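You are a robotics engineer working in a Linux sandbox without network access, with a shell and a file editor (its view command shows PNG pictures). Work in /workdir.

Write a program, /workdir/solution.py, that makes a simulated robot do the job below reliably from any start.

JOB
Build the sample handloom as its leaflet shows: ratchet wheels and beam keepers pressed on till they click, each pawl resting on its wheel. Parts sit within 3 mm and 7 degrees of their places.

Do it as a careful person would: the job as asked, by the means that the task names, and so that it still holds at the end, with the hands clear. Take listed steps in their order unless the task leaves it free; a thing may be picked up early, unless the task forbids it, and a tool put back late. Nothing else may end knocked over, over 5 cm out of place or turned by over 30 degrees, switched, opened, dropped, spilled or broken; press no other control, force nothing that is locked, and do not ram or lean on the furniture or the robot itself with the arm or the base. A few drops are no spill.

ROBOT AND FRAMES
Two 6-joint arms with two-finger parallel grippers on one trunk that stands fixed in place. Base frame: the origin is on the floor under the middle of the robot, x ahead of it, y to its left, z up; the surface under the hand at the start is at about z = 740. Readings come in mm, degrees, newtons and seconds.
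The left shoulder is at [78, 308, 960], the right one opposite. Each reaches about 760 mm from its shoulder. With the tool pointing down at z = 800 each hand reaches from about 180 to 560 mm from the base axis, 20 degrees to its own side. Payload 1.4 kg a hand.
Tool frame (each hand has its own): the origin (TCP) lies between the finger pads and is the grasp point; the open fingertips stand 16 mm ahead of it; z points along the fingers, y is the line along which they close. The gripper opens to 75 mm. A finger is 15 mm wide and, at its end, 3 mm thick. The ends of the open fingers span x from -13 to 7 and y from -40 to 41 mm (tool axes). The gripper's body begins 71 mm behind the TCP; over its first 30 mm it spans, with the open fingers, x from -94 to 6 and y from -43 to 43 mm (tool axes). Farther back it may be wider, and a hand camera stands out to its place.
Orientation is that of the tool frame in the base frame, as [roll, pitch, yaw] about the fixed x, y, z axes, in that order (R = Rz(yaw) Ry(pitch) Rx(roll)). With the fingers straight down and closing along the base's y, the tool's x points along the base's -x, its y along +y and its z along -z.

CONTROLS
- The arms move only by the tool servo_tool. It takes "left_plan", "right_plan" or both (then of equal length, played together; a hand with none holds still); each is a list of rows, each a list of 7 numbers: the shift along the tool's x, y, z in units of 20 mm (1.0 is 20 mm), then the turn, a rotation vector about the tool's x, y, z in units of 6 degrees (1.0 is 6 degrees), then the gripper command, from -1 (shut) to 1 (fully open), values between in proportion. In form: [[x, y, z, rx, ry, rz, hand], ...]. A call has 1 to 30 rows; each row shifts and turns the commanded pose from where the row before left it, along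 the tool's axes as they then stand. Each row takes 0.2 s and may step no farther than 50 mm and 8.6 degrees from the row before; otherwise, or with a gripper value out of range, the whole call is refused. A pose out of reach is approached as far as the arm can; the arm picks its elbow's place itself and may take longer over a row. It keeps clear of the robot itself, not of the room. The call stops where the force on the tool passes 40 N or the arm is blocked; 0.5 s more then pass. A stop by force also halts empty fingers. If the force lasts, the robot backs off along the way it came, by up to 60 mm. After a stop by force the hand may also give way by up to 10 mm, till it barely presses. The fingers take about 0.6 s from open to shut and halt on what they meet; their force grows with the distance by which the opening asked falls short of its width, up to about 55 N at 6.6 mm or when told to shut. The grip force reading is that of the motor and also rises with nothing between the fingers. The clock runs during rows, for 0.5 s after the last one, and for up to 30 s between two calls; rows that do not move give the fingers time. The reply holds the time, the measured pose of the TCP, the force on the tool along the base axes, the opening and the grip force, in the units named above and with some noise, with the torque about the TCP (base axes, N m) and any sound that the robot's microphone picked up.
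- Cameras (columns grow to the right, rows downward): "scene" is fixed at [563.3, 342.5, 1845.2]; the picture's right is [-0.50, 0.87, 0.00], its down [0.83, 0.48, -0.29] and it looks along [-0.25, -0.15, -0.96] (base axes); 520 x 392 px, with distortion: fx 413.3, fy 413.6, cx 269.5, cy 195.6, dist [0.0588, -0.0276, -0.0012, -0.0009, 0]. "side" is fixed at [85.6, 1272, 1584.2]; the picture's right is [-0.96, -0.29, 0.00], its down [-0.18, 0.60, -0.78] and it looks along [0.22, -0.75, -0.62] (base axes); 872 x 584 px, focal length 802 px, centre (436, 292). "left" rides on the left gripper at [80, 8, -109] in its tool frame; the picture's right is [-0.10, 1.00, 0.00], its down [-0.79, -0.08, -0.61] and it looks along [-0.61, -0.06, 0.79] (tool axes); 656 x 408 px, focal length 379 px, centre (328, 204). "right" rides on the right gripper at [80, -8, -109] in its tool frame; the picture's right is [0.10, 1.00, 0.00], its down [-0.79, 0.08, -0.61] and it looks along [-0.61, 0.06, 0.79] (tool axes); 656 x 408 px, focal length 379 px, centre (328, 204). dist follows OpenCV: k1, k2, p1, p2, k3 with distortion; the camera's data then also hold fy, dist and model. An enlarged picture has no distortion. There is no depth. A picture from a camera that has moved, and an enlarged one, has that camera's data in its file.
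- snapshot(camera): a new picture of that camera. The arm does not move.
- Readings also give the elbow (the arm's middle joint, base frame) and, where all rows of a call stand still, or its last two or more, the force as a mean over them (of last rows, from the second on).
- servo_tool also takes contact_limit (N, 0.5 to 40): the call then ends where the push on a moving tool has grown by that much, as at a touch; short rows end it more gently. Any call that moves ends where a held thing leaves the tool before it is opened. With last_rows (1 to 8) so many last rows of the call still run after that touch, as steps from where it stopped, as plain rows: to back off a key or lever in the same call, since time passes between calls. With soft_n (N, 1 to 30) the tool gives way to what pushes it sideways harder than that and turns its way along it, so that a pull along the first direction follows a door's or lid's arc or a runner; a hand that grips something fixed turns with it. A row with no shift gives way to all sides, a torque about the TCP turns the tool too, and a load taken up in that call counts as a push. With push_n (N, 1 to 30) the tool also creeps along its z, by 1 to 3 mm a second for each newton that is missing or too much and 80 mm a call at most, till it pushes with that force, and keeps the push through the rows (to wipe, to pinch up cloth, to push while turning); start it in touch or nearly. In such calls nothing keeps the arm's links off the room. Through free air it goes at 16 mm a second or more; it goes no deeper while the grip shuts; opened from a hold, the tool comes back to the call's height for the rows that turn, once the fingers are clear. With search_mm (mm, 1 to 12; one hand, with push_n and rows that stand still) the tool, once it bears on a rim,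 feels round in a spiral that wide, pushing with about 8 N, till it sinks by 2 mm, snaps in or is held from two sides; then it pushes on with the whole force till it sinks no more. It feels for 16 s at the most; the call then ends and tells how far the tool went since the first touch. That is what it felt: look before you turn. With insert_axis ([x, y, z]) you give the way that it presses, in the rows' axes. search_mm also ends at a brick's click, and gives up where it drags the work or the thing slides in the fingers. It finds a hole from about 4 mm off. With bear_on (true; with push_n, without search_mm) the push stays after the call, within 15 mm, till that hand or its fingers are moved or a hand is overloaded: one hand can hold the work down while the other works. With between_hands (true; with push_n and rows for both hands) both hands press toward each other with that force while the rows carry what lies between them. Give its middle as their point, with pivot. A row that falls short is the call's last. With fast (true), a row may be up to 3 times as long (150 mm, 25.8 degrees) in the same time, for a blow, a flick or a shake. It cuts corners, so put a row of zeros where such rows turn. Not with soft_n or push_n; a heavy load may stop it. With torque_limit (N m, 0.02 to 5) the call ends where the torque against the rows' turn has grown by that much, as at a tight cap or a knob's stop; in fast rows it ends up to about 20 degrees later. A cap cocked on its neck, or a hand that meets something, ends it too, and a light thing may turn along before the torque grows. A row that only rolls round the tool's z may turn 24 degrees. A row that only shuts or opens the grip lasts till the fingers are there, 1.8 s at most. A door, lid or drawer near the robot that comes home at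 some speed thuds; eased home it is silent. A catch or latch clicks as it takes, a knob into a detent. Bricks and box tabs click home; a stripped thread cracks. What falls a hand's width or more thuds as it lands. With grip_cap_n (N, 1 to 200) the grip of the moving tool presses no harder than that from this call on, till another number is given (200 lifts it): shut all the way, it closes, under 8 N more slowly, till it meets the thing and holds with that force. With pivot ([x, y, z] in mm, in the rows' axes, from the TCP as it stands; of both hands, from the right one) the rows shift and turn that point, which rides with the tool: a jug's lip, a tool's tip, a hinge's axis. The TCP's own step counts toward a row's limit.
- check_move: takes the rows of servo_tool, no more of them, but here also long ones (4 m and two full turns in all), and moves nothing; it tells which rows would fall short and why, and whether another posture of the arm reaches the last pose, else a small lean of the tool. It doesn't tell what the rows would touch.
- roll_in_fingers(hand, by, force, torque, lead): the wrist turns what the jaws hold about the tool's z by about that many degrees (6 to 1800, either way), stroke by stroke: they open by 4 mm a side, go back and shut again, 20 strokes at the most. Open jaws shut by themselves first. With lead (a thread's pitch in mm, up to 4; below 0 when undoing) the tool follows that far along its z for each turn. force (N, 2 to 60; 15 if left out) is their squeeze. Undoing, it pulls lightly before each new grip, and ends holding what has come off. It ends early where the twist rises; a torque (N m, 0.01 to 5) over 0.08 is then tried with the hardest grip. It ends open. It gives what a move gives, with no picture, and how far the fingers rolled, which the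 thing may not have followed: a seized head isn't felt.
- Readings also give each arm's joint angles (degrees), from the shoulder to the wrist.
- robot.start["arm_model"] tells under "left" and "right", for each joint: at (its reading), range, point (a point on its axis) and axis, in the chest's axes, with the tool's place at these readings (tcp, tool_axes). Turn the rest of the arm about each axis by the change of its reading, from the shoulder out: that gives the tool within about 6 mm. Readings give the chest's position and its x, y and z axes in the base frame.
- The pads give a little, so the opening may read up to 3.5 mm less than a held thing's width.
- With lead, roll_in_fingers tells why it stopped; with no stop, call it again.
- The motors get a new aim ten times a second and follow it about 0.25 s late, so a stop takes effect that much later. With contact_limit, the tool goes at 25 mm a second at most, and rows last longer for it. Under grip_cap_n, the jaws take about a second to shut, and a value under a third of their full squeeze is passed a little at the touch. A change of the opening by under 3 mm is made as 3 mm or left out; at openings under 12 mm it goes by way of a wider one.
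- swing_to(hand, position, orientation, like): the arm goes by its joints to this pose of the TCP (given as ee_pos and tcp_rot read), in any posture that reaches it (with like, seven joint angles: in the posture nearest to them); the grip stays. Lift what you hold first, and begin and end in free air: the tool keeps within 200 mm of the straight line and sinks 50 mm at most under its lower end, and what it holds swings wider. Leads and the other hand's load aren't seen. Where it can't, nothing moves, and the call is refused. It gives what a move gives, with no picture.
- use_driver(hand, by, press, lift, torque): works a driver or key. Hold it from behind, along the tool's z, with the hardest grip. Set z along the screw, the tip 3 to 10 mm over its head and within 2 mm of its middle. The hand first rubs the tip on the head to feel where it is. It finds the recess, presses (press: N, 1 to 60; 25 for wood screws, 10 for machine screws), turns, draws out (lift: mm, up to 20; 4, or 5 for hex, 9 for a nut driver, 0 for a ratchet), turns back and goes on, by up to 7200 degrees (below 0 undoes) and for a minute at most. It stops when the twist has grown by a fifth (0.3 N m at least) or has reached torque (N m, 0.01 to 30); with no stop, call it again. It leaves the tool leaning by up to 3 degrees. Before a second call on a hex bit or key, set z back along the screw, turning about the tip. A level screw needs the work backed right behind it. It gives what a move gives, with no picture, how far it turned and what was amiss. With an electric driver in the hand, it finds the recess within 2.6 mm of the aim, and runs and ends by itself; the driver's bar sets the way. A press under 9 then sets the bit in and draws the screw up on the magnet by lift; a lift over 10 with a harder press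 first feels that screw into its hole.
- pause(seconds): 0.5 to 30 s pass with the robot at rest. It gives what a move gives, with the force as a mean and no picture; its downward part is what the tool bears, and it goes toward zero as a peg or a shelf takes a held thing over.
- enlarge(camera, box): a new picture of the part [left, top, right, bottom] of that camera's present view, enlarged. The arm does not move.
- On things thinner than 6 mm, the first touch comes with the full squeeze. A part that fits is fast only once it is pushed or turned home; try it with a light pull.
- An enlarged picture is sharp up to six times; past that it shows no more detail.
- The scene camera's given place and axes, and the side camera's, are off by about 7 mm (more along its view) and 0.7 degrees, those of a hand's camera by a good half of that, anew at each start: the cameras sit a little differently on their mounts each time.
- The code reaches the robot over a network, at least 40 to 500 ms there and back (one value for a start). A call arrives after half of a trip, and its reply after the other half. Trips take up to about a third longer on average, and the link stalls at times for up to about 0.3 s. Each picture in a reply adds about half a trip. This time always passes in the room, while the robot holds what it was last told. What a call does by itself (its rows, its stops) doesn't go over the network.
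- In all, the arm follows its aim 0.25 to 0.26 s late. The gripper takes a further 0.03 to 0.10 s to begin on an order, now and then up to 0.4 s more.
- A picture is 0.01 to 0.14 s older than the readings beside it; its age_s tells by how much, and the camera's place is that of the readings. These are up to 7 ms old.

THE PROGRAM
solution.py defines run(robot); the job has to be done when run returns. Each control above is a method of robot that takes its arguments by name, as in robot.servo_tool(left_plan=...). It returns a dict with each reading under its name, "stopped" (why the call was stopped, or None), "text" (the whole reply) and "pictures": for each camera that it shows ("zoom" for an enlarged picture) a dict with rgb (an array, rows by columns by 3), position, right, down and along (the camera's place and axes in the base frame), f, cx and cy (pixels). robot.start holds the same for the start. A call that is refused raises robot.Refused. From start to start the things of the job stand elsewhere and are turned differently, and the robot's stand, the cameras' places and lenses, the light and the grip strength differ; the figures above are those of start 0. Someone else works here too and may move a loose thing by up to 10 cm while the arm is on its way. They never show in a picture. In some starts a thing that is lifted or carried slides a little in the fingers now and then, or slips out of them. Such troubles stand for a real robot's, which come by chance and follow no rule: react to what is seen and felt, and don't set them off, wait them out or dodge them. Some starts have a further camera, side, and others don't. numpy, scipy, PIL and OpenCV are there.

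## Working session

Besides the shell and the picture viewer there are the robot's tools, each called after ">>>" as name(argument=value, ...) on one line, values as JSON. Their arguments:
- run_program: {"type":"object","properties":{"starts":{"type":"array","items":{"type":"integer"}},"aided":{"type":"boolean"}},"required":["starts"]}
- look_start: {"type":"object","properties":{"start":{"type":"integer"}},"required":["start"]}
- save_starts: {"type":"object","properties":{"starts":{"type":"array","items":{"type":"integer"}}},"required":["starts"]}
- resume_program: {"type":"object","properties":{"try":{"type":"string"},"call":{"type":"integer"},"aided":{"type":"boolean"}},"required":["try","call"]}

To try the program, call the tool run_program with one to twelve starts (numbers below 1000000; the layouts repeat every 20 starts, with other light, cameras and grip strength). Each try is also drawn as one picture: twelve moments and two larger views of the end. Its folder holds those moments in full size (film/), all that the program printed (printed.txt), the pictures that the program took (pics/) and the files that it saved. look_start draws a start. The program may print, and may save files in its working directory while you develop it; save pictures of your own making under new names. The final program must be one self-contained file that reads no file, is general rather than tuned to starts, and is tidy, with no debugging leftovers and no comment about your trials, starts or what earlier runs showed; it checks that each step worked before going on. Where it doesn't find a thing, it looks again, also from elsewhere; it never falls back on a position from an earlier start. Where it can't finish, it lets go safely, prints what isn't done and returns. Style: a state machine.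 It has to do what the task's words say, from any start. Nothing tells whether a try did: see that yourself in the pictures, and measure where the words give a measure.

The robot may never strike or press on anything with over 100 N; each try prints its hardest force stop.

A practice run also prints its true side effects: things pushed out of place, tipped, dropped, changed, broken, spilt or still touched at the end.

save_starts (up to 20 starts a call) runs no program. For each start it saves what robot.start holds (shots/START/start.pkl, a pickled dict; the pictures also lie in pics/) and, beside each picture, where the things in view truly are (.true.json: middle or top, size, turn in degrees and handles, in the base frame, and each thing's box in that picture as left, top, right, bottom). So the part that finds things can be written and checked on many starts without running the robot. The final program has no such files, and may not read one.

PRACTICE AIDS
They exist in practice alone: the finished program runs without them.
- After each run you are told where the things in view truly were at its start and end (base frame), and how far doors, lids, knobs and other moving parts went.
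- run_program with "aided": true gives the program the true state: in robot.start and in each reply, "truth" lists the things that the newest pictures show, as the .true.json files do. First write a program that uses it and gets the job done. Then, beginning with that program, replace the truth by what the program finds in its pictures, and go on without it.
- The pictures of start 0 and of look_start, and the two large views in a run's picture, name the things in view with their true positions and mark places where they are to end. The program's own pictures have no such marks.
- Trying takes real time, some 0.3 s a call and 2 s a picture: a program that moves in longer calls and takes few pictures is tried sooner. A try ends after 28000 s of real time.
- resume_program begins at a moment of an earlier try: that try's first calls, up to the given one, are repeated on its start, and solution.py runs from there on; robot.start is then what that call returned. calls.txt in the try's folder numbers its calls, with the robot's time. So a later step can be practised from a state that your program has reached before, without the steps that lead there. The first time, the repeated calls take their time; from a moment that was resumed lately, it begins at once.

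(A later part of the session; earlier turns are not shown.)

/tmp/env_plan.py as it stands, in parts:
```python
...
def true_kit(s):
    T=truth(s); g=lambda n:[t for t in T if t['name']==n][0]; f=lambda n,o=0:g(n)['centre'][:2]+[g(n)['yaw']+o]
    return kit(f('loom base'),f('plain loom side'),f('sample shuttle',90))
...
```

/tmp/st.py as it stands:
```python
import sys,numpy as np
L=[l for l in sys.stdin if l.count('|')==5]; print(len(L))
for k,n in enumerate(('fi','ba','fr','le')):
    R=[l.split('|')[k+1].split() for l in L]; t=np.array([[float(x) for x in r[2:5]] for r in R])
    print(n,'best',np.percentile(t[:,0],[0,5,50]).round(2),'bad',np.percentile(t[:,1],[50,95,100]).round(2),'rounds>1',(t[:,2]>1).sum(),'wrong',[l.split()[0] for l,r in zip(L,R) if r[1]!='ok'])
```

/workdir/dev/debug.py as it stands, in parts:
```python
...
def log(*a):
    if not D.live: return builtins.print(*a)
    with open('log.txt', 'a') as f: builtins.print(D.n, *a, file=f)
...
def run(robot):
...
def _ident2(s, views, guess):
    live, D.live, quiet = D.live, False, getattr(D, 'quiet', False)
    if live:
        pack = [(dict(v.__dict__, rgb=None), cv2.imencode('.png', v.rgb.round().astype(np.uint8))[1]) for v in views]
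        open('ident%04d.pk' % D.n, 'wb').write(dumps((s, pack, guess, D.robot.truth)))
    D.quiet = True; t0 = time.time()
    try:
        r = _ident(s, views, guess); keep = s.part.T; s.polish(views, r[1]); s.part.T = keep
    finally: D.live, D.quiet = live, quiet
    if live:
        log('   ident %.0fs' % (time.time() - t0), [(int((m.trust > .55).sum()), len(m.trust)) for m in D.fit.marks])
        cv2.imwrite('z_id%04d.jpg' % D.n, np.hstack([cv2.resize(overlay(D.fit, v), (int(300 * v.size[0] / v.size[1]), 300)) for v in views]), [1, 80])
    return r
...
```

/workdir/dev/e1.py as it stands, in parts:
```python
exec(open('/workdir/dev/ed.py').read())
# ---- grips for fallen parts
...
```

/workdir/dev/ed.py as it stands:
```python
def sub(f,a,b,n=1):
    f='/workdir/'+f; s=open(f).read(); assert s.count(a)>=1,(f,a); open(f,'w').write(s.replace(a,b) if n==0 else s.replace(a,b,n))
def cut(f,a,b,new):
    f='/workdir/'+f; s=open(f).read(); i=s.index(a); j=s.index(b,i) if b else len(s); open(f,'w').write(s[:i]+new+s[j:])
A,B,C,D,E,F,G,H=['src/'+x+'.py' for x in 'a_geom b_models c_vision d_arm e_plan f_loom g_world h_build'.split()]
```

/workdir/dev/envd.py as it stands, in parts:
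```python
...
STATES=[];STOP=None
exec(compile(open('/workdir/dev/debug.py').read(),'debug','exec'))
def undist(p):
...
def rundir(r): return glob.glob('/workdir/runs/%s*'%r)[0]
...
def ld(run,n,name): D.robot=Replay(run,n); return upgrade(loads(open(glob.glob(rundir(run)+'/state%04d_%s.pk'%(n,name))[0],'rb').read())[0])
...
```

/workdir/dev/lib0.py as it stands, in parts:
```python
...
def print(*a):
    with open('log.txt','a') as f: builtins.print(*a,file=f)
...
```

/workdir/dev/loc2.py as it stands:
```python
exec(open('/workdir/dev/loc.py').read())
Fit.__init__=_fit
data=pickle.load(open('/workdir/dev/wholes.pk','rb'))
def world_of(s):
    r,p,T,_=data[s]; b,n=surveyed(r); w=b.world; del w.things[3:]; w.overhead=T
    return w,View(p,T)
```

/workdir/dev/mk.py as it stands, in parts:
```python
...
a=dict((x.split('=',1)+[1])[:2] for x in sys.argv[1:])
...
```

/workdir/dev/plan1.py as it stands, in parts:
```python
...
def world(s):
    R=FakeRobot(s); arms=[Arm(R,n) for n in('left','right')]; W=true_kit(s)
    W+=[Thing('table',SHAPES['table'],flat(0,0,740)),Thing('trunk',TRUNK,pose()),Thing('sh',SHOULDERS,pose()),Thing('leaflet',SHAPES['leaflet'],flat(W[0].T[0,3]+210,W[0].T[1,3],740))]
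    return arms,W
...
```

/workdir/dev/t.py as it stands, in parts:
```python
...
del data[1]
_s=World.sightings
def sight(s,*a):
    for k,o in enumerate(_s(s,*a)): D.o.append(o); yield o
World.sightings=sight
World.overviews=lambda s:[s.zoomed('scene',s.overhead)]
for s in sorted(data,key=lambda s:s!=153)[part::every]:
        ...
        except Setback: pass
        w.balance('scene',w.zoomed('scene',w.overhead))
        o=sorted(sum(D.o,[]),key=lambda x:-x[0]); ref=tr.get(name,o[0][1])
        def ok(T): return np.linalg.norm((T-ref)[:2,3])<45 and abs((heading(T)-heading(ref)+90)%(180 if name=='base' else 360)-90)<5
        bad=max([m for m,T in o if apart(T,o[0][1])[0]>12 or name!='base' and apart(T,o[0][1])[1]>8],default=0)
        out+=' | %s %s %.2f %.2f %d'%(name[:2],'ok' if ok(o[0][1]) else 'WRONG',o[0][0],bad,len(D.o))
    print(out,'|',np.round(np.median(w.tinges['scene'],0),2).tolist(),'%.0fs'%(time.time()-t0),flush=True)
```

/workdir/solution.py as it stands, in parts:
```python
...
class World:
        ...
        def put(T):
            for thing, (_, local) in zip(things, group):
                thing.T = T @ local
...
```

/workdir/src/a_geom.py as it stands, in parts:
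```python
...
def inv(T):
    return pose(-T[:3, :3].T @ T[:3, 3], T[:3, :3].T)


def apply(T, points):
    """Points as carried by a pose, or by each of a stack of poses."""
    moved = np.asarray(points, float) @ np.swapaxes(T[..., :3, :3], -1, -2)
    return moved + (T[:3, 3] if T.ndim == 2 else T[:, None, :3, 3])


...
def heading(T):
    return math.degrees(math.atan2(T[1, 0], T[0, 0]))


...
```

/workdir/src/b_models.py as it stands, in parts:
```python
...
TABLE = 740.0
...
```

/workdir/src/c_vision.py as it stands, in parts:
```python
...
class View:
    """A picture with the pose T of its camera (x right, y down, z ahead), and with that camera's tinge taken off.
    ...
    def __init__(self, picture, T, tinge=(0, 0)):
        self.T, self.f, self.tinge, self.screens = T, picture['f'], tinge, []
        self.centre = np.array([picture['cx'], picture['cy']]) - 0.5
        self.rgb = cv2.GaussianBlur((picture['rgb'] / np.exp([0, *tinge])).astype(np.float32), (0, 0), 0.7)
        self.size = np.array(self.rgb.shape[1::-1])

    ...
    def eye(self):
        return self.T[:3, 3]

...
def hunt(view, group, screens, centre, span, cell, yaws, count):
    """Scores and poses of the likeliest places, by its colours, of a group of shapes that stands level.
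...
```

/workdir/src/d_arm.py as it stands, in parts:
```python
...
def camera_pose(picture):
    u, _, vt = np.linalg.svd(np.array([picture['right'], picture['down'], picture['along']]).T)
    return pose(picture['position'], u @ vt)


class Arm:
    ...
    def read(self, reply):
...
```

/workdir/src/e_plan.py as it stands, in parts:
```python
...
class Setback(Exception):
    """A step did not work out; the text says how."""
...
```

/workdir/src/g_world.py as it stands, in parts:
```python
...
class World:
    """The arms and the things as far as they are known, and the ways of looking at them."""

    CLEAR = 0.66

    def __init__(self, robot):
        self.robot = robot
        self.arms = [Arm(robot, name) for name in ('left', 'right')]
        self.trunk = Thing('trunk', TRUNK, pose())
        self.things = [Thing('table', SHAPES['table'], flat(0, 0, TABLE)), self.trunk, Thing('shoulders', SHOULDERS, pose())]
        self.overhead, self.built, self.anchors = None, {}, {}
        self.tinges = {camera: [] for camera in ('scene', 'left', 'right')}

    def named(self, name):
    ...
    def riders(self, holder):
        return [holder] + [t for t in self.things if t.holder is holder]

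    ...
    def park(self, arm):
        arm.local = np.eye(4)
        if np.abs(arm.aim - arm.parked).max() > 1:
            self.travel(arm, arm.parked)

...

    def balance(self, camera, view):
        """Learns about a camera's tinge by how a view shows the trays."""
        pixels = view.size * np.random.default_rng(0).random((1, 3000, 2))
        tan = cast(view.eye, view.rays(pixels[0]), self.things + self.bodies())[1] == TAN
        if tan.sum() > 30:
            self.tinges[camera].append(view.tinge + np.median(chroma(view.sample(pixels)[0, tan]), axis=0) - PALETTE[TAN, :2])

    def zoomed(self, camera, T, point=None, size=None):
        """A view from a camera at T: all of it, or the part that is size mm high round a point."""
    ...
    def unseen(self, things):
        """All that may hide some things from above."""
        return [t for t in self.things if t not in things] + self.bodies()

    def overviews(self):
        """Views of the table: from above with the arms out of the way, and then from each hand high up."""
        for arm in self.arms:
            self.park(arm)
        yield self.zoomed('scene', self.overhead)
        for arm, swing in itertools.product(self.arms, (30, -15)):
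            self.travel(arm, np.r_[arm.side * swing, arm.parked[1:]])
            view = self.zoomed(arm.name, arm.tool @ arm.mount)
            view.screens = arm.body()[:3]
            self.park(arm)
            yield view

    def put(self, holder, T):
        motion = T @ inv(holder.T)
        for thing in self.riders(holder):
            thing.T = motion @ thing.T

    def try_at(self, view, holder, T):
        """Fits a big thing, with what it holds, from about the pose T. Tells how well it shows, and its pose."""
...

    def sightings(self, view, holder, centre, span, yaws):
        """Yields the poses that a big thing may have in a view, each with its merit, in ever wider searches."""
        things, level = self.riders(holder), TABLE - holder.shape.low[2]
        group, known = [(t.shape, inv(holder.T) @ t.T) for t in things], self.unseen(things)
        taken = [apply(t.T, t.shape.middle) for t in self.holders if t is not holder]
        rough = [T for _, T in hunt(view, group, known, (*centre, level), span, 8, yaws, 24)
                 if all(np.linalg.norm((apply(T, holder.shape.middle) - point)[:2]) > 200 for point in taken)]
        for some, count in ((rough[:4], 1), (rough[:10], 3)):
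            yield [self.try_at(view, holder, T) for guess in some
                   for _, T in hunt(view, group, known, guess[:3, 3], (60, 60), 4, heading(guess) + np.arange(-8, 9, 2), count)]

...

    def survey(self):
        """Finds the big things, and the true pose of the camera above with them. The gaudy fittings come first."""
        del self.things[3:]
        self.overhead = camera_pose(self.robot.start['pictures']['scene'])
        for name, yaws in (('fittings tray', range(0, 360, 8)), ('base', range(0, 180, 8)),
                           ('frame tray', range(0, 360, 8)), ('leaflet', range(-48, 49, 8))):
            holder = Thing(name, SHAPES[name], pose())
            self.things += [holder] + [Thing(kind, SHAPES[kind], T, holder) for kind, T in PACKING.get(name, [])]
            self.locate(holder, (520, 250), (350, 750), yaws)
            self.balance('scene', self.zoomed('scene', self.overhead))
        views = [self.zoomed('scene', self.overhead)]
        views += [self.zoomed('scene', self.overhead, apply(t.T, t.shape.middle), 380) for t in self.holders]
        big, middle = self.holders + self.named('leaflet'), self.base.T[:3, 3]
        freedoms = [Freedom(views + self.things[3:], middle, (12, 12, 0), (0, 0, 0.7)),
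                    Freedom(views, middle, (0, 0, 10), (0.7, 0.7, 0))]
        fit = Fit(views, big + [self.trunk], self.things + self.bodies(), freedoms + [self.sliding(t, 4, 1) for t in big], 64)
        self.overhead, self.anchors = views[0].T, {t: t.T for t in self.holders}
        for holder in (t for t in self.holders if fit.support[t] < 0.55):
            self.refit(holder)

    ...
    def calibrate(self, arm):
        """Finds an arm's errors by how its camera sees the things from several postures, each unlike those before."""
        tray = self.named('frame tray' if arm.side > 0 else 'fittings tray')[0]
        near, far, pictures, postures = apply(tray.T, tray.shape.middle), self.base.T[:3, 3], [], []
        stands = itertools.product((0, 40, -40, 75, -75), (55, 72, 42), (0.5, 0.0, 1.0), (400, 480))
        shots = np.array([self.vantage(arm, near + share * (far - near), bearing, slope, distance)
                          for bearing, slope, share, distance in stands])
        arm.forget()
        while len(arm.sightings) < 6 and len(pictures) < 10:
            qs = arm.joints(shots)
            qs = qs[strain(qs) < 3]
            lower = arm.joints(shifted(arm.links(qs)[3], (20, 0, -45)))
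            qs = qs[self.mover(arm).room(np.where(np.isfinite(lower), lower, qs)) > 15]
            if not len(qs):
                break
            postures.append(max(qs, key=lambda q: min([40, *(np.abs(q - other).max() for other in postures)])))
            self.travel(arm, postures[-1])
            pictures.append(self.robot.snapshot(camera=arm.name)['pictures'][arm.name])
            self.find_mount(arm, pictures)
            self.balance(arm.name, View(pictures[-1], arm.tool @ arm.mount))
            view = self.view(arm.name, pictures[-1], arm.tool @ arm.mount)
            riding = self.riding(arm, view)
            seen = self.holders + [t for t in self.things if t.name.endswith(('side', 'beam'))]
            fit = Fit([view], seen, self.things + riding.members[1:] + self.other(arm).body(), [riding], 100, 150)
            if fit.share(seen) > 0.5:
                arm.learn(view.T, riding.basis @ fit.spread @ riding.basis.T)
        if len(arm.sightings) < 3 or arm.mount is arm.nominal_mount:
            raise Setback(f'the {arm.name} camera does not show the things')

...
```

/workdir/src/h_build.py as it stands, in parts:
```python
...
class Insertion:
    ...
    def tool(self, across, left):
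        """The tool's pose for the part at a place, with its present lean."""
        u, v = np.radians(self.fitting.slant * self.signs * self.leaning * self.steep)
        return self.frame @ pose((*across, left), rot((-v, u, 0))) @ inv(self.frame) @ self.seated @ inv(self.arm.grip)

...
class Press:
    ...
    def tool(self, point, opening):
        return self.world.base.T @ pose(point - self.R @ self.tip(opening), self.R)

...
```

```bash
cd /workdir && python3 - <<'EOF'
exec(open('/workdir/dev/ed.py').read())
cut(G,"    def sightings(self","    def survey(",'''    def seek(self, view, holder, centre, span, yaws):
        """The best of the poses that a big thing's colours suggest in a view, with its merit. In doubt, it tries more."""
        things, level, best = self.riders(holder), TABLE - holder.shape.low[2], (0.0, holder.T)
        group, known = [(t.shape, inv(holder.T) @ t.T) for t in things], self.unseen(things)
        taken = [apply(t.T, t.shape.middle) for t in self.holders if t is not holder]
        rough = [T for _, T in hunt(view, group, known, (*centre, level), span, 8, yaws, 24)
                 if all(np.linalg.norm((apply(T, holder.shape.middle) - point)[:2]) > 200 for point in taken)]
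        for guesses, count in ((rough[:4], 1), (rough[:10], 3)):
            for guess in guesses if best[0] < 0.73 else ():
                near = hunt(view, group, known, guess[:3, 3], (60, 60), 4, heading(guess) + np.arange(-8, 9, 2), count)
                best = max([best] + [self.try_at(view, holder, T) for _, T in near], key=lambda option: option[0])
        return best

    def locate(self, holder, centre, span, yaws):
        """Looks for a tray, the base or the leaflet up to span from centre, in one view after another."""
        best = 0.0, holder.T
        for view in self.overviews():
            best = max(best, self.seek(view, holder, centre, span, yaws), key=lambda option: option[0])
            if best[0] > 0.6:
                break
        if best[0] < 0.45:
            raise Setback(f'the {holder.name} is not to be seen')
        self.put(holder, best[1])

''')
sub(G,'''
    CLEAR = 0.66
''','')
sub('dev/t.py','''_s=World.sightings
def sight(s,*a):
    for k,o in enumerate(_s(s,*a)): D.o.append(o); yield o
World.sightings=sight''','''_s=World.try_at
def sight(s,*a):
    o=_s(s,*a); D.o.append(o); return o
World.try_at=sight''')
sub('dev/t.py',"sorted(sum(D.o,[]),","sorted(D.o,")
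sub('dev/t.py',"bad,len(D.o))","bad,1+(len(D.o)>4))")
EOF
for c in "-0.25,-0.5 0.22,0.45" "0.1,-0.15 -0.1,0.15"; do set -- $c; (python3 dev/t.py 0 $1 4 > /tmp/a0.txt 2>&1 &) ; timeout 280 python3 dev/t.py 1 $2 4 > /tmp/a1.txt 2>&1; sleep 25; echo $c; head -1 /tmp/a0.txt; python3 /tmp/st.py < /tmp/a0.txt;  python3 /tmp/st.py < /tmp/a1.txt; pkill -f dev/t.py; done
```

```text
-0.25,-0.5 0.22,0.45
/workdir/src/c_vision.py:53: RuntimeWarning: overflow encountered in matmul
0
1
fi best [0.66 0.66 0.66] bad [0.31 0.31 0.31] rounds>1 1 wrong []
ba best [0.9 0.9 0.9] bad [0.44 0.44 0.44] rounds>1 0 wrong []
fr best [0.79 0.79 0.79] bad [0.34 0.34 0.34] rounds>1 0 wrong []
le best [0.76 0.76 0.76] bad [0.27 0.27 0.27] rounds>1 0 wrong []
0.1,-0.15 -0.1,0.15
<string>:205: RuntimeWarning: overflow encountered in cast
0
0Traceback (most recent call last):
  File "/tmp/st.py", line 5, in <module>
    print(n,'best',np.percentile(t[:,0],[0,5,50]).round(2),'bad',np.percentile(t[:,1],[50,95,100]).round(2),'rounds>1',(t[:,2]>1).sum(),'wrong',[l.split()[0] for l,r in zip(L,R) if r[1]!='ok'])
                                 ~^^^^^
IndexError: too many indices for array: array is 1-dimensional, but 2 were indexed
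Traceback (most recent call last):
  File "/tmp/st.py", line 5, in <module>
    print(n,'best',np.percentile(t[:,0],[0,5,50]).round(2),'bad',np.percentile(t[:,1],[50,95,100]).round(2),'rounds>1',(t[:,2]>1).sum(),'wrong',[l.split()[0] for l,r in zip(L,R) if r[1]!='ok'])
                                 ~^^^^^
IndexError: too many indices for array: array is 1-dimensional, but 2 were indexed
Traceback (most recent call last):
  File "/tmp/st.py", line 5, in <module>
    print(n,'best',np.percentile(t[:,0],[0,5,50]).round(2),'bad',np.percentile(t[:,1],[50,95,100]).round(2),'rounds>1',(t[:,2]>1).sum(),'wrong',[l.split()[0] for l,r in zip(L,R) if r[1]!='ok'])
                                 ~^^^^^
IndexError: too many indices for array: array is 1-dimensional, but 2 were indexed
```

```bash
cd /workdir && python3 - <<'EOF'
exec(open('/workdir/dev/ed.py').read())
sub(G,'''        motion = T @ inv(holder.T)
        for thing in self.riders(holder):
            thing.T = motion @ thing.T
''','''        for thing in self.riders(holder)[1:]:
            thing.T = T @ inv(holder.T) @ thing.T
        holder.T = T
''')
EOF
grep -n "def inv" -A8 src/a_geom.py
for c in "-0.25,-0.5 0.22,0.45" "0.1,-0.15 -0.1,0.15"; do set -- $c; (python3 dev/t.py 0 $1 4 > /tmp/a0.txt 2>&1 &) ; timeout 260 python3 dev/t.py 1 $2 4 > /tmp/a1.txt 2>&1; sleep 25; echo $c; head -1 /tmp/a0.txt; python3 /tmp/st.py < /tmp/a0.txt;  python3 /tmp/st.py < /tmp/a1.txt; pkill -f "python3 dev/t.py 0 [-0]"; done
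```

```text
50:def inv(T):
51-    return pose(-T[:3, :3].T @ T[:3, 3], T[:3, :3].T)
52-
53-
54-def apply(T, points):
55-    """Points as carried by a pose, or by each of a stack of poses."""
56-    moved = np.asarray(points, float) @ np.swapaxes(T[..., :3, :3], -1, -2)
57-    return moved + (T[:3, 3] if T.ndim == 2 else T[:, None, :3, 3])
58-
-0.25,-0.5 0.22,0.45
numpy/_core/fromnumeric.py:3860: RuntimeWarning: Mean of empty slice.
17
fi best [0.18 0.19 0.35] bad [0.31 0.47 0.49] rounds>1 17 wrong ['153', '10', '15', '28', '21', '29', '36', '43', '48', '61', '78', '89', '99', '103']
ba best [0.4  0.42 0.57] bad [0.5  0.71 0.73] rounds>1 13 wrong ['153', '10', '15', '28', '21', '29', '36', '43', '61', '78', '103']
fr best [0.3 0.3 0.4] bad [0.36 0.46 0.5 ] rounds>1 13 wrong ['153', '10', '15', '28', '21', '29', '36', '43', '48', '61', '78', '89', '103']
le best [0.02 0.12 0.78] bad [0.23 0.54 0.59] rounds>1 8 wrong []
23
fi best [0.26 0.39 0.58] bad [0.32 0.42 0.44] rounds>1 21 wrong ['111']
ba best [0.3  0.64 0.91] bad [0.56 0.64 0.64] rounds>1 5 wrong ['111']
fr best [0.38 0.66 0.81] bad [0.44 0.54 0.55] rounds>1 4 wrong []
le best [0.7  0.73 0.83] bad [0.42 0.67 0.69] rounds>1 2 wrong []
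0.1,-0.15 -0.1,0.15
153 | fi WRONG 0.45 0.44 2 | ba WRONG 0.35 0.30 2 | fr ok 0.46 0.27 2 | le ok 0.82 0.52 1 | [-0.07, -0.45] 24s
22
fi best [0.21 0.21 0.32] bad [0.24 0.44 0.5 ] rounds>1 22 wrong ['153', '28', '36', '\x00\x00\x00\x00\x00\x00\x00\x00\x00\x00\x00\x00\x00\x00\x00\x00\x00\x00\x00\x00\x00\x00\x00\x00\x00\x00\x00\x00\x00\x00\x00\x00\x00\x00\x00\x00\x00\x00\x00\x00\x00\x00\x00\x00\x00\x00\x00\x00\x00\x00\x00\x00\x00\x00\x00\x00\x00\x00\x00\x00\x00\x00\x00\x00\x00\x00\x00\x00\x00\x00\x00\x00\x00\x00\x00\x00\x00\x00\x00\x00\x00\x00\x00\x00\x00\x00\x00\x00\x00\x00\x00\x00\x00\x00\x00\x00\x00\x00\x00\x00\x00\x00\x00\x00\x00\x00\x00\x00\x00\x00\x00\x00\x00\x00\x00\x00\x00\x00\x00\x00\x00\x00\x00\x00\x00\x00\x00\x00\x00\x00\x00\x00\x00\x00\x00\x00\x00\x00\x00\x00\x00\x00\x00\x00\x00\x00\x00\x00\x00\x00\x00\x00\x00\x00\x00\x00\x00\x00\x00\x00\x00\x00\x00\x00\x00\x00\x00\x00\x00\x00\x00\x00\x00\x00\x00\x00\x00\x00\x00\x00\x00\x00\x00\x00\x00\x00\x00\x00\x00\x00\x00\x00\x00\x00\x00\x00\x00\x00\x00\x00\x00\x00\x00\x00\x00\x00\x00\x00\x00110', '120', '125', '131', '140', '147', '156']
ba best [0.28 0.31 0.48] bad [0.38 0.6  0.62] rounds>1 19 wrong ['153', '15', '\x00\x00\x00\x00\x00\x00\x00\x00\x00\x00\x00\x00\x00\x00\x00\x00\x00\x00\x00\x00\x00\x00\x00\x00\x00\x00\x00\x00\x00\x00\x00\x00\x00\x00\x00\x00\x00\x00\x00\x00\x00\x00\x00\x00\x00\x00\x00\x00\x00\x00\x00\x00\x00\x00\x00\x00\x00\x00\x00\x00\x00\x00\x00\x00\x00\x00\x00\x00\x00\x00\x00\x00\x00\x00\x00\x00\x00\x00\x00\x00\x00\x00\x00\x00\x00\x00\x00\x00\x00\x00\x00\x00\x00\x00\x00\x00\x00\x00\x00\x00\x00\x00\x00\x00\x00\x00\x00\x00\x00\x00\x00\x00\x00\x00\x00\x00\x00\x00\x00\x00\x00\x00\x00\x00\x00\x00\x00\x00\x00\x00\x00\x00\x00\x00\x00\x00\x00\x00\x00\x00\x00\x00\x00\x00\x00\x00\x00\x00\x00\x00\x00\x00\x00\x00\x00\x00\x00\x00\x00\x00\x00\x00\x00\x00\x00\x00\x00\x00\x00\x00\x00\x00\x00\x00\x00\x00\x00\x00\x00\x00\x00\x00\x00\x00\x00\x00\x00\x00\x00\x00\x00\x00\x00\x00\x00\x00\x00\x00\x00\x00\x00\x00\x00\x00\x00\x00\x00\x00\x00110',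 '120', '125', '131', '140', '147', '156']
fr best [0.33 0.35 0.5 ] bad [0.33 0.41 0.46] rounds>1 20 wrong ['\x00\x00\x00\x00\x00\x00\x00\x00\x00\x00\x00\x00\x00\x00\x00\x00\x00\x00\x00\x00\x00\x00\x00\x00\x00\x00\x00\x00\x00\x00\x00\x00\x00\x00\x00\x00\x00\x00\x00\x00\x00\x00\x00\x00\x00\x00\x00\x00\x00\x00\x00\x00\x00\x00\x00\x00\x00\x00\x00\x00\x00\x00\x00\x00\x00\x00\x00\x00\x00\x00\x00\x00\x00\x00\x00\x00\x00\x00\x00\x00\x00\x00\x00\x00\x00\x00\x00\x00\x00\x00\x00\x00\x00\x00\x00\x00\x00\x00\x00\x00\x00\x00\x00\x00\x00\x00\x00\x00\x00\x00\x00\x00\x00\x00\x00\x00\x00\x00\x00\x00\x00\x00\x00\x00\x00\x00\x00\x00\x00\x00\x00\x00\x00\x00\x00\x00\x00\x00\x00\x00\x00\x00\x00\x00\x00\x00\x00\x00\x00\x00\x00\x00\x00\x00\x00\x00\x00\x00\x00\x00\x00\x00\x00\x00\x00\x00\x00\x00\x00\x00\x00\x00\x00\x00\x00\x00\x00\x00\x00\x00\x00\x00\x00\x00\x00\x00\x00\x00\x00\x00\x00\x00\x00\x00\x00\x00\x00\x00\x00\x00\x00\x00\x00\x00\x00\x00\x00\x00\x00110', '120', '125', '131', '140', '147', '156']
le best [0.13 0.15 0.8 ] bad [0.31 0.73 0.79] rounds>1 7 wrong []
17
fi best [0.39 0.41 0.57] bad [0.28 0.36 0.38] rounds>1 17 wrong ['3']
ba best [0.36 0.38 0.91] bad [0.57 0.64 0.66] rounds>1 5 wrong ['95']
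fr best [0.22 0.37 0.84] bad [0.44 0.56 0.58] rounds>1 5 wrong ['95']
le best [0.12 0.58 0.83] bad [0.37 0.67 0.67] rounds>1 2 wrong []
```

```bash
cd /workdir; pkill -f "dev/t.p[y]"; python3 - <<'EOF'
exec(open('/workdir/dev/ed.py').read())
sub(G,'''        """Views of the table: from above with the arms out of the way, and then from each hand high up."""
        for arm in self.arms:
            self.park(arm)
        yield self.zoomed('scene', self.overhead)
''','''        """Views of the table: from above with the arms out of the way, and then from each hand high up.

        As long as the tinge of the camera above is not known, a warm and a cold one are tried, too."""
        for arm in self.arms:
            self.park(arm)
        view = self.zoomed('scene', self.overhead)
        yield view
        for tinge in () if self.tinges['scene'] else ((-0.18, -0.37), (0.18, 0.37)):
            yield View(view.picture, view.T, tinge)
''')
sub(C,"self.T, self.f, self.tinge, self.screens = T, picture['f'], tinge, []","self.picture, self.T, self.f, self.screens = picture, T, picture['f'], []")
sub(G,'''    def balance(self, camera, view):
        """Learns about a camera's tinge by how a view shows the trays."""
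        pixels''','''    def balance(self, camera, picture, T):
        """Learns about a camera's tinge by how a picture shows the trays."""
        view = View(picture, T)
        pixels''')
sub(G,"append(view.tinge + np.median(","append(np.median(")
sub(G,"self.balance('scene', self.zoomed('scene', self.overhead))","self.balance('scene', self.zoomed('scene', self.overhead).picture, self.overhead)")
sub(G,"self.balance(arm.name, View(pictures[-1], arm.tool @ arm.mount))","self.balance(arm.name, pictures[-1], arm.tool @ arm.mount)")
sub('dev/t.py',"w.balance('scene',w.zoomed('scene',w.overhead))","w.balance('scene',p,w.overhead)")
sub('dev/t.py',"World.overviews=lambda s:[s.zoomed('scene',s.overhead)]","_ov=World.overviews; World.overviews=lambda s:itertools.islice(_ov(s),1 if s.tinges['scene'] else 3); World.park=lambda s,a:None")
sub('dev/debug.py',"dict(v.__dict__, rgb=None)","dict(v.__dict__, rgb=None, picture=None)")
EOF
rm -f /tmp/b0.txt /tmp/b1.txt; (timeout 400 python3 dev/t.py 1 -0.2,-0.42 5 > /tmp/b0.txt 2>&1 &) ; timeout 400 python3 dev/t.py 2 0.2,0.42 5 > /tmp/b1.txt 2>&1; sleep 30; python3 /tmp/st.py < /tmp/b0.txt | cut -c1-200;  python3 /tmp/st.py < /tmp/b1.txt | cut -c1-200; grep -h -i warn /tmp/b0.txt /tmp/b1.txt | cut -c1-200
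```

```text
19
fi best [0.63 0.67 0.76] bad [0.4  0.46 0.47] rounds>1 16 wrong []
ba best [0.76 0.9  0.92] bad [0.6  0.66 0.66] rounds>1 0 wrong []
fr best [0.72 0.75 0.84] bad [0.48 0.51 0.52] rounds>1 1 wrong []
le best [0.72 0.76 0.83] bad [0.35 0.68 0.71] rounds>1 1 wrong []
19
fi best [0.63 0.65 0.72] bad [0.38 0.45 0.46] rounds>1 19 wrong []
ba best [0.72 0.81 0.92] bad [0.58 0.65 0.68] rounds>1 1 wrong []
fr best [0.74 0.77 0.83] bad [0.46 0.51 0.53] rounds>1 0 wrong []
le best [0.8  0.82 0.86] bad [0.34 0.68 0.73] rounds>1 1 wrong []
```

```bash
cd /workdir && cat > dev/x14.py <<'EOF'
_seek = World.seek
def _seek2(s, view, holder, *a):
    above = view.eye[2] > 1600 and view.size[0] == 520
    r = _seek(s, view, holder, *a)
    first = a[1][1] > 500
    log('SEEK', holder.name, 'above' if above else 'hand', '%.2f' % r[0], r[1][:2, 3], '%.1f' % heading(r[1]), {c: np.round(np.median(t or [(0, 0)], 0), 2).tolist() for c, t in s.tinges.items()})
    if above and first and holder.name in BLIND: return 0.0, holder.T
    return r
World.seek = _seek2
BLIND = ()
def EXPERIMENT(b, name):
    global BLIND
    y = b.world.arms[0].tool[1, 3]
    BLIND = ('frame tray', 'base', 'fittings tray') if abs(camera_pose(D.robot.start['pictures']['scene'])[0, 3] - X153) > 1 else ()
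    b.run(getattr(b, name))
EOF
python3 - <<'EOF'
import json
j=json.load(open('/workdir/runs/054_start153/pics/000_scene.json')); open('/workdir/dev/x14.py','a').write('X153=%r\n'%j['position'][0])
EOF
python3 dev/mk.py exp=dev/x14.py "stop=name=='lay_out' or s.setbacks>2 or time.time()-D.t0>500"; for s in 143 154 156 159; do echo "-- $s"; grep -n -E "SETBACK|ATTEMPT.*False" runs/054_start$s/log.txt | cut -c1-140; done
```

```text
2960 lines
-- 143
860:1000    SETBACK the keeper is not where it was
880:1037    SETBACK the fingers missed the keeper
896:1070    SETBACK the fingers missed the keeper
912:1100    SETBACK the fingers missed the keeper
1085:1352     ATTEMPT pawl False
1110:1381     ATTEMPT pawl False
-- 154
229:145    SETBACK the pinned side is not where it was
799:854     ATTEMPT keeper False
850:918    SETBACK the keeper is not where it was
1002:1105    SETBACK the keeper does not click
1299:1560     ATTEMPT pawl False
1317:1581     ATTEMPT pawl False
1334:1601     ATTEMPT pawl False
1352:1622     ATTEMPT pawl False
1370:1642     ATTEMPT pawl False
1387:1664     ATTEMPT pawl False
1416:1698     ATTEMPT pawl False
1444:1730     ATTEMPT pawl False
1447:1732    SETBACK the pawl does not go in with this grip
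1490:1802     ATTEMPT pawl False
1517:1833     ATTEMPT pawl False
1545:1864     ATTEMPT pawl False
1570:1892     ATTEMPT pawl False
1587:1912     ATTEMPT pawl False
1615:1943     ATTEMPT pawl False
-- 156
640:679    SETBACK the wheel is not in the fingers as it was
695:768    SETBACK the wheel does not click
1025:1330    SETBACK the keeper is not where it was
1430:1884     ATTEMPT shuttle False
-- 159
772:913    SETBACK the keeper is not where it was
861:1049    SETBACK the keeper is not where it was
1060:1328     ATTEMPT pawl False
1078:1347     ATTEMPT pawl False
1096:1365     ATTEMPT pawl False
1113:1383     ATTEMPT pawl False
1128:1398     ATTEMPT pawl False
1145:1417     ATTEMPT pawl False
1162:1435     ATTEMPT pawl False
1178:1451     ATTEMPT pawl False
1181:1453    SETBACK the pawl does not go in with this grip
1321:1623    SETBACK the shuttle is not where it was
```

>>> run_program(starts=[153,143,148,154])

```text
start 153: the program ran to its end; ended at 70 s after 42 calls; force stops 0; side effects: none; picture: runs/055_start153/film.png
truly, at the start (base frame, mm): loom base middle [418.0, 177.0, 751.0], turned -88.0 degrees; pinned loom side middle [455.0, 554.0, 801.0], turned 1.0 degrees; cross rail middle [456.0, 506.0, 771.0], turned 1.0 degrees; cloth beam middle [405.0, -57.0, 772.0], turned -88.0 degrees; pawl middle [443.0, -217.0, 751.0], turned 2.0 degrees; heddle post middle [335.0, 397.0, 804.0], turned -89.0 degrees; plain loom side middle [455.0, 608.0, 801.0], turned 1.0 degrees; cross rail middle [456.0, 464.0, 771.0], turned 1.0 degrees; warp beam middle [408.0, -121.0, 772.0], turned -88.0 degrees; pawl middle [520.0, -214.0, 751.0], turned 2.0 degrees; heddle post middle [579.0, 399.0, 804.0], turned -89.0 degrees; heddle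 middle [457.0, 422.0, 794.0], turned 1.0 degrees; sample shuttle middle [409.0, -169.0, 755.0], turned -88.0 degrees; beam keeper middle [309.0, -271.0, 764.0], turned 2.0 degrees; beam keeper middle [379.0, -268.0, 764.0], turned 2.0 degrees; beam keeper middle [449.0, -265.0, 764.0], turned 2.0 degrees
truly, at the end (base frame, mm): loom base middle [418.0, 177.0, 751.0], turned -88.0 degrees; pinned loom side middle [455.0, 554.0, 801.0], turned 1.0 degrees; cross rail middle [456.0, 506.0, 771.0], turned 1.0 degrees; cloth beam middle [405.0, -57.0, 772.0], turned -88.0 degrees; pawl middle [443.0, -217.0, 751.0], turned 2.0 degrees; heddle post middle [335.0, 397.0, 804.0], turned -89.0 degrees; plain loom side middle [455.0, 608.0, 801.0], turned 1.0 degrees; cross rail middle [456.0, 464.0, 771.0], turned 1.0 degrees; warp beam middle [408.0, -121.0, 772.0], turned -88.0 degrees; pawl middle [520.0, -214.0, 751.0], turned 2.0 degrees; heddle post middle [579.0, 399.0, 804.0], turned -89.0 degrees; heddle middle [457.0, 422.0, 794.0], turned 1.0 degrees; sample shuttle middle [409.0, -169.0, 755.0], turned -88.0 degrees; beam keeper middle [309.0, -271.0, 764.0], turned 2.0 degrees; beam keeper middle [379.0, -268.0, 764.0], turned 2.0 degrees; beam keeper middle [449.0, -265.0, 764.0], turned 2.0 degrees

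start 143: the program ran to its end; ended at 368 s after 94 calls; force stops 0; side effects: none; picture: runs/055_start143/film.png
truly, at the start (base frame, mm): loom base middle [343.0, 245.0, 751.0], turned -175.0 degrees; pinned loom side middle [336.0, 660.0, 801.0], turned -9.0 degrees; cross rail middle [328.0, 612.0, 771.0], turned -9.0 degrees; cloth beam middle [375.0, 45.0, 772.0], turned -98.0 degrees; pawl middle [384.0, -120.0, 751.0], turned -8.0 degrees; heddle post middle [190.0, 526.0, 804.0], turned -99.0 degrees; plain loom side middle [345.0, 713.0, 801.0], turned -9.0 degrees; cross rail middle [321.0, 571.0, 771.0], turned -9.0 degrees; warp beam middle [367.0, -18.0, 772.0], turned -98.0 degrees; pawl middle [462.0, -130.0, 751.0], turned -8.0 degrees; heddle post middle [431.0, 486.0, 804.0], turned -99.0 degrees; heddle middle [314.0, 530.0, 794.0], turned -9.0 degrees; sample shuttle middle [360.0, -66.0, 755.0], turned -98.0 degrees; beam keeper middle [243.0, -149.0, 764.0], turned -8.0 degrees; beam keeper middle [313.0, -158.0, 764.0], turned -8.0 degrees; beam keeper middle [382.0, -168.0, 764.0], turned -8.0 degrees
truly, at the end (base frame, mm): loom base middle [343.0, 245.0, 751.0], turned -175.0 degrees; pinned loom side middle [336.0, 660.0, 801.0], turned -9.0 degrees; cross rail middle [328.0, 612.0, 771.0], turned -9.0 degrees; cloth beam middle [375.0, 45.0, 772.0], turned -98.0 degrees; pawl middle [384.0, -120.0, 751.0], turned -8.0 degrees; heddle post middle [190.0, 526.0, 804.0], turned -99.0 degrees; plain loom side middle [345.0, 713.0, 801.0], turned -9.0 degrees; cross rail middle [321.0, 571.0, 771.0], turned -9.0 degrees; warp beam middle [367.0, -18.0, 772.0], turned -98.0 degrees; pawl middle [462.0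, -130.0, 751.0], turned -8.0 degrees; heddle post middle [431.0, 486.0, 804.0], turned -99.0 degrees; heddle middle [314.0, 530.0, 794.0], turned -9.0 degrees; sample shuttle middle [360.0, -66.0, 755.0], turned -98.0 degrees; beam keeper middle [243.0, -149.0, 764.0], turned -8.0 degrees; beam keeper middle [313.0, -158.0, 764.0], turned -8.0 degrees; beam keeper middle [382.0, -168.0, 764.0], turned -8.0 degrees
Setback: the frame tray is not to be seen.
Setback: the frame tray is not to be seen.
Setback: the frame tray is not to be seen.

start 148: the program ran to its end; ended at 150 s after 57 calls; force stops 0; side effects: none; picture: runs/055_start148/film.png
truly, at the start (base frame, mm): loom base middle [413.0, 201.0, 751.0], turned -174.0 degrees; pinned loom side middle [352.0, 565.0, 801.0], turned 1.0 degrees; cross rail middle [353.0, 517.0, 771.0], turned 1.0 degrees; cloth beam middle [370.0, -25.0, 772.0], turned -92.0 degrees; pawl middle [395.0, -188.0, 751.0], turned -2.0 degrees; heddle post middle [233.0, 406.0, 804.0], turned -89.0 degrees; plain loom side middle [350.0, 619.0, 801.0], turned 1.0 degrees; cross rail middle [354.0, 475.0, 771.0], turned 1.0 degrees; warp beam middle [368.0, -89.0, 772.0], turned -92.0 degrees; pawl middle [473.0, -190.0, 751.0], turned -2.0 degrees; heddle post middle [477.0, 412.0, 804.0], turned -89.0 degrees; heddle middle [355.0, 433.0, 794.0], turned 1.0 degrees; sample shuttle middle [366.0, -137.0, 755.0], turned -92.0 degrees; beam keeper middle [258.0, -231.0, 764.0], turned -2.0 degrees; beam keeper middle [328.0, -234.0, 764.0], turned -2.0 degrees; beam keeper middle [560.0, -247.0, 747.0], turned -93.0 degrees
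truly, at the end (base frame, mm): loom base middle [413.0, 201.0, 751.0], turned -174.0 degrees; pinned loom side middle [352.0, 565.0, 801.0], turned 1.0 degrees; cross rail middle [353.0, 517.0, 771.0], turned 1.0 degrees; cloth beam middle [370.0, -25.0, 772.0], turned -92.0 degrees; pawl middle [395.0, -188.0, 751.0], turned -2.0 degrees; heddle post middle [233.0, 406.0, 804.0], turned -89.0 degrees; plain loom side middle [350.0, 619.0, 801.0], turned 1.0 degrees; cross rail middle [354.0, 475.0, 771.0], turned 1.0 degrees; warp beam middle [368.0, -89.0, 772.0], turned -92.0 degrees; pawl middle [473.0, -190.0, 751.0], turned -2.0 degrees; heddle post middle [477.0, 412.0, 804.0], turned -89.0 degrees; heddle middle [355.0, 433.0, 794.0], turned 1.0 degrees; sample shuttle middle [366.0, -137.0, 755.0], turned -92.0 degrees; beam keeper middle [258.0, -231.0, 764.0], turned -2.0 degrees; beam keeper middle [328.0, -234.0, 764.0], turned -2.0 degrees; beam keeper middle [560.0, -247.0, 747.0], turned -93.0 degrees

start 154: the program ran to its end; ended at 165 s after 66 calls; force stops 0; side effects: none; picture: runs/055_start154/film.png
truly, at the start (base frame, mm): loom base middle [421.0, 236.0, 751.0], turned 166.0 degrees; pinned loom side middle [419.0, 654.0, 801.0], turned 2.0 degrees; cross rail middle [421.0, 606.0, 771.0], turned 2.0 degrees; cloth beam middle [414.0, 28.0, 772.0], turned -85.0 degrees; pawl middle [458.0, -131.0, 751.0], turned 5.0 degrees; heddle post middle [303.0, 494.0, 804.0], turned -88.0 degrees; plain loom side middle [417.0, 708.0, 801.0], turned 2.0 degrees; cross rail middle [422.0, 564.0, 771.0], turned 2.0 degrees; warp beam middle [419.0, -36.0, 772.0], turned -85.0 degrees; pawl middle [535.0, -124.0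, 751.0], turned 5.0 degrees; heddle post middle [546.0, 502.0, 804.0], turned -88.0 degrees; heddle middle [424.0, 522.0, 794.0], turned 2.0 degrees; sample shuttle middle [423.0, -84.0, 755.0], turned -85.0 degrees; beam keeper middle [326.0, -190.0, 764.0], turned 5.0 degrees; beam keeper middle [283.0, -7.0, 753.0], turned 18.0 degrees; beam keeper middle [465.0, -178.0, 764.0], turned 5.0 degrees
truly, at the end (base frame, mm): loom base middle [421.0, 236.0, 751.0], turned 166.0 degrees; pinned loom side middle [419.0, 654.0, 801.0], turned 2.0 degrees; cross rail middle [421.0, 606.0, 771.0], turned 2.0 degrees; cloth beam middle [414.0, 28.0, 772.0], turned -85.0 degrees; pawl middle [458.0, -131.0, 751.0], turned 5.0 degrees; heddle post middle [303.0, 494.0, 804.0], turned -88.0 degrees; plain loom side middle [417.0, 708.0, 801.0], turned 2.0 degrees; cross rail middle [422.0, 564.0, 771.0], turned 2.0 degrees; warp beam middle [419.0, -36.0, 772.0], turned -85.0 degrees; pawl middle [535.0, -124.0, 751.0], turned 5.0 degrees; heddle post middle [546.0, 502.0, 804.0], turned -88.0 degrees; heddle middle [424.0, 522.0, 794.0], turned 2.0 degrees; sample shuttle middle [423.0, -84.0, 755.0], turned -85.0 degrees; beam keeper middle [326.0, -190.0, 764.0], turned 5.0 degrees; beam keeper middle [283.0, -7.0, 753.0], turned 18.0 degrees; beam keeper middle [465.0, -178.0, 764.0], turned 5.0 degrees
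```

```bash
cd /workdir && for s in 153 143 148 154; do echo "-- $s"; grep -E "SEEK|SETB|Error|END|==" runs/055_start$s/log.txt | cut -c1-110 | head -22; python3 - <<EOF
exec(open('/workdir/dev/envd.py').read())
fs=glob.glob(rundir('055_start$s')+'/state*_lay_out.pk')
if fs:
    b=ld('055_start$s',int(os.path.basename(fs[0])[5:9]),'lay_out'); tr={t.name:t.T for t in true_kit($s)}
    print([(t.name,(t.T-tr[t.name])[:2,3]) for t in b.world.holders],{c:np.round(np.median(t,0),2).tolist() for c,t in b.world.tinges.items()})
EOF
done
```

```text
-- 153
0 == rise  clock 0 real 0
4 == survey  clock 10 real 3
5 SEEK fittings tray above 0.76 [ 407.3 -163. ] 2.3 {'scene': [0.0, 0.0], 'left': [0.0, 0.0], 'right': [0.0, 0
7 SEEK base above 0.81 [417.3 181.2] 91.4 {'scene': [-0.12, -0.26], 'left': [0.0, 0.0], 'right': [0.0, 0.0]}
9 SEEK frame tray above 0.84 [457.  611.4] 0.3 {'scene': [-0.12, -0.26], 'left': [0.0, 0.0], 'right': [0.0, 0.
11 SEEK leaflet above 0.82 [671.1  69.3] -10.2 {'scene': [-0.12, -0.26], 'left': [0.0, 0.0], 'right': [0.0, 0.
16 == calibrate  clock 10 real 24
42 == lay_out  clock 70 real 57
42 END clock 70 real 57
[('fittings tray', array([-4.9,  7.8])), ('base', array([-5.2,  6.9])), ('frame tray', array([-4.8,  7.1]))] {'scene': [-0.13, -0.27], 'left': [-0.03, -0.1], 'right': [-0.01, -0.05]}
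-- 143
0 == rise  clock 0 real 0
4 == survey  clock 10 real 3
5 SEEK fittings tray above 0.82 [355.7 -80.8] -7.4 {'scene': [0.0, 0.0], 'left': [0.0, 0.0], 'right': [0.0, 0.
5 SEEK fittings tray above 0.68 [355.8 -81.1] -7.4 {'scene': [0.0, 0.0], 'left': [0.0, 0.0], 'right': [0.0, 0.
5 SEEK fittings tray above 0.70 [354.9 -79.5] -7.3 {'scene': [0.0, 0.0], 'left': [0.0, 0.0], 'right': [0.0, 0.
8 SEEK fittings tray hand 0.46 [333.3 554.8] -16.5 {'scene': [0.0, 0.0], 'left': [0.0, 0.0], 'right': [0.0, 0.
11 SEEK fittings tray hand 0.86 [352.  -61.9] -11.6 {'scene': [0.0, 0.0], 'left': [0.0, 0.0], 'right': [0.0, 0
13 SEEK base above 0.92 [340.8 229.9] -175.1 {'scene': [0.03, 0.05], 'left': [0.0, 0.0], 'right': [0.0, 0.0]}
16 SEEK base hand 0.64 [343.9 601. ] 164.9 {'scene': [0.03, 0.05], 'left': [0.0, 0.0], 'right': [0.0, 0.0]}
18 SEEK frame tray above 0.32 [333.8 305.3] 5.0 {'scene': [0.03, 0.05], 'left': [0.0, 0.0], 'right': [0.0, 0.0
21 SEEK frame tray hand 0.24 [389.  729.8] 148.4 {'scene': [0.03, 0.05], 'left': [0.0, 0.0], 'right': [0.0, 0.
24 SEEK frame tray hand 0.15 [715.1  63.4] 166.4 {'scene': [0.03, 0.05], 'left': [0.0, 0.0], 'right': [0.0, 0.
27 SEEK frame tray hand 0.10 [ 203.4 -527.9] 71.6 {'scene': [0.03, 0.05], 'left': [0.0, 0.0], 'right': [0.0, 0
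30 SEEK frame tray hand 0.26 [368.6 416.6] 10.0 {'scene': [0.03, 0.05], 'left': [0.0, 0.0], 'right': [0.0, 0.0
30    SETBACK the frame tray is not to be seen
30 == recover  clock 137 real 165
34 == rise  clock 157 real 170
36 == survey  clock 158 real 170
37 SEEK fittings tray above 0.81 [356.1 -81.4] -7.3 {'scene': [0.03, 0.05], 'left': [0.0, 0.0], 'right': [0.0,
40 SEEK fittings tray hand 0.45 [330.7 553.6] -16.9 {'scene': [0.03, 0.05], 'left': [0.0, 0.0], 'right': [0.0,
43 SEEK fittings tray hand 0.86 [352.1 -62.6] -11.7 {'scene': [0.03, 0.05], 'left': [0.0, 0.0], 'right': [0.0,
45 SEEK base above 0.91 [340.9 229.9] -175.1 {'scene': [0.03, 0.05], 'left': [0.0, 0.0], 'right': [0.0, 0.0]}
-- 148
0 == rise  clock 0 real 0
4 == survey  clock 10 real 3
5 SEEK fittings tray above 0.84 [ 368.3 -143.5] -1.3 {'scene': [0.0, 0.0], 'left': [0.0, 0.0], 'right': [0.0, 
5 SEEK fittings tray above 0.67 [ 368.5 -142.9] -1.3 {'scene': [0.0, 0.0], 'left': [0.0, 0.0], 'right': [0.0, 
5 SEEK fittings tray above 0.73 [ 368.6 -142.7] -1.3 {'scene': [0.0, 0.0], 'left': [0.0, 0.0], 'right': [0.0, 
8 SEEK fittings tray hand 0.50 [365.2 402.5] -88.6 {'scene': [0.0, 0.0], 'left': [0.0, 0.0], 'right': [0.0, 0.
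11 SEEK fittings tray hand 0.87 [ 360.9 -140.9] -2.5 {'scene': [0.0, 0.0], 'left': [0.0, 0.0], 'right': [0.0, 
13 SEEK base above 0.93 [413.  197.1] 6.4 {'scene': [-0.02, -0.01], 'left': [0.0, 0.0], 'right': [0.0, 0.0]}
16 SEEK base hand 0.34 [434.9 561. ] 91.9 {'scene': [-0.02, -0.01], 'left': [0.0, 0.0], 'right': [0.0, 0.0]}
19 SEEK base hand 0.89 [412.2 197.5] -175.0 {'scene': [-0.02, -0.01], 'left': [0.0, 0.0], 'right': [0.0, 0.0]}
21 SEEK frame tray above 0.88 [345.3 614.7] 2.0 {'scene': [-0.01, -0.01], 'left': [0.0, 0.0], 'right': [0.0, 0
24 SEEK frame tray hand 0.91 [353.4 616.1] 0.6 {'scene': [-0.01, -0.01], 'left': [0.0, 0.0], 'right': [0.0, 0.
26 SEEK leaflet above 0.77 [614.6 264.1] 2.0 {'scene': [-0.02, -0.01], 'left': [0.0, 0.0], 'right': [0.0, 0.0]
31 == calibrate  clock 84 real 94
57 == lay_out  clock 150 real 126
57 END clock 150 real 126
[('fittings tray', array([-9.1,  7.8])), ('base', array([-8.6,  8.1])), ('frame tray', array([-8.8,  7.8]))] {'scene': [-0.02, -0.02], 'left': [0.07, 0.08], 'right': [0.02, 0.06]}
-- 154
0 == rise  clock 0 real 0
4 == survey  clock 10 real 3
5 SEEK fittings tray above 0.84 [ 413.2 -103.6] 5.2 {'scene': [0.0, 0.0], 'left': [0.0, 0.0], 'right': [0.0, 0
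5 SEEK fittings tray above 0.66 [ 413.4 -102.9] 5.2 {'scene': [0.0, 0.0], 'left': [0.0, 0.0], 'right': [0.0, 0
5 SEEK fittings tray above 0.72 [ 413.4 -103.8] 5.2 {'scene': [0.0, 0.0], 'left': [0.0, 0.0], 'right': [0.0, 0
8 SEEK fittings tray hand 0.27 [312.  508.8] -84.3 {'scene': [0.0, 0.0], 'left': [0.0, 0.0], 'right': [0.0, 0.
11 SEEK fittings tray hand 0.85 [436.1 -73.6] 7.0 {'scene': [0.0, 0.0], 'left': [0.0, 0.0], 'right': [0.0, 0.0
13 SEEK base above 0.92 [409.1 215.7] -13.0 {'scene': [0.02, 0.07], 'left': [0.0, 0.0], 'right': [0.0, 0.0]}
16 SEEK base hand 0.45 [460.2 584.2] 4.8 {'scene': [0.02, 0.07], 'left': [0.0, 0.0], 'right': [0.0, 0.0]}
19 SEEK base hand 0.82 [421.8 246.3] 168.6 {'scene': [0.02, 0.07], 'left': [0.0, 0.0], 'right': [0.0, 0.0]}
21 SEEK frame tray above 0.85 [400.3 688. ] 2.7 {'scene': [0.02, 0.07], 'left': [0.0, 0.0], 'right': [0.0, 0.0
24 SEEK frame tray hand 0.91 [398.9 724. ] 4.2 {'scene': [0.02, 0.07], 'left': [0.0, 0.0], 'right': [0.0, 0.0]
26 SEEK leaflet above 0.88 [658.9 286.3] -7.4 {'scene': [0.02, 0.07], 'left': [0.0, 0.0], 'right': [0.0, 0.0]}
33 SEEK fittings tray above 0.83 [ 416.3 -106.2] 4.8 {'scene': [-0.0, 0.01], 'left': [0.0, 0.0], 'right': [0.0
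36 SEEK base above 0.93 [414.5 212.9] 166.5 {'scene': [-0.0, 0.01], 'left': [0.0, 0.0], 'right': [0.0, 0.0]}
39 SEEK frame tray above 0.85 [409.4 685.7] 2.2 {'scene': [-0.0, 0.01], 'left': [0.0, 0.0], 'right': [0.0, 0.0
40 == calibrate  clock 87 real 109
66 == lay_out  clock 164 real 140
66 END clock 164 real 140
[('fittings tray', array([ -6.7, -21.7])), ('base', array([ -6.8, -22.9])), ('frame tray', array([ -5.8, -23.7]))] {'scene': [-0.0, 0.01], 'left': [0.02, 0.01], 'right': [0.05, 0.09]}
```

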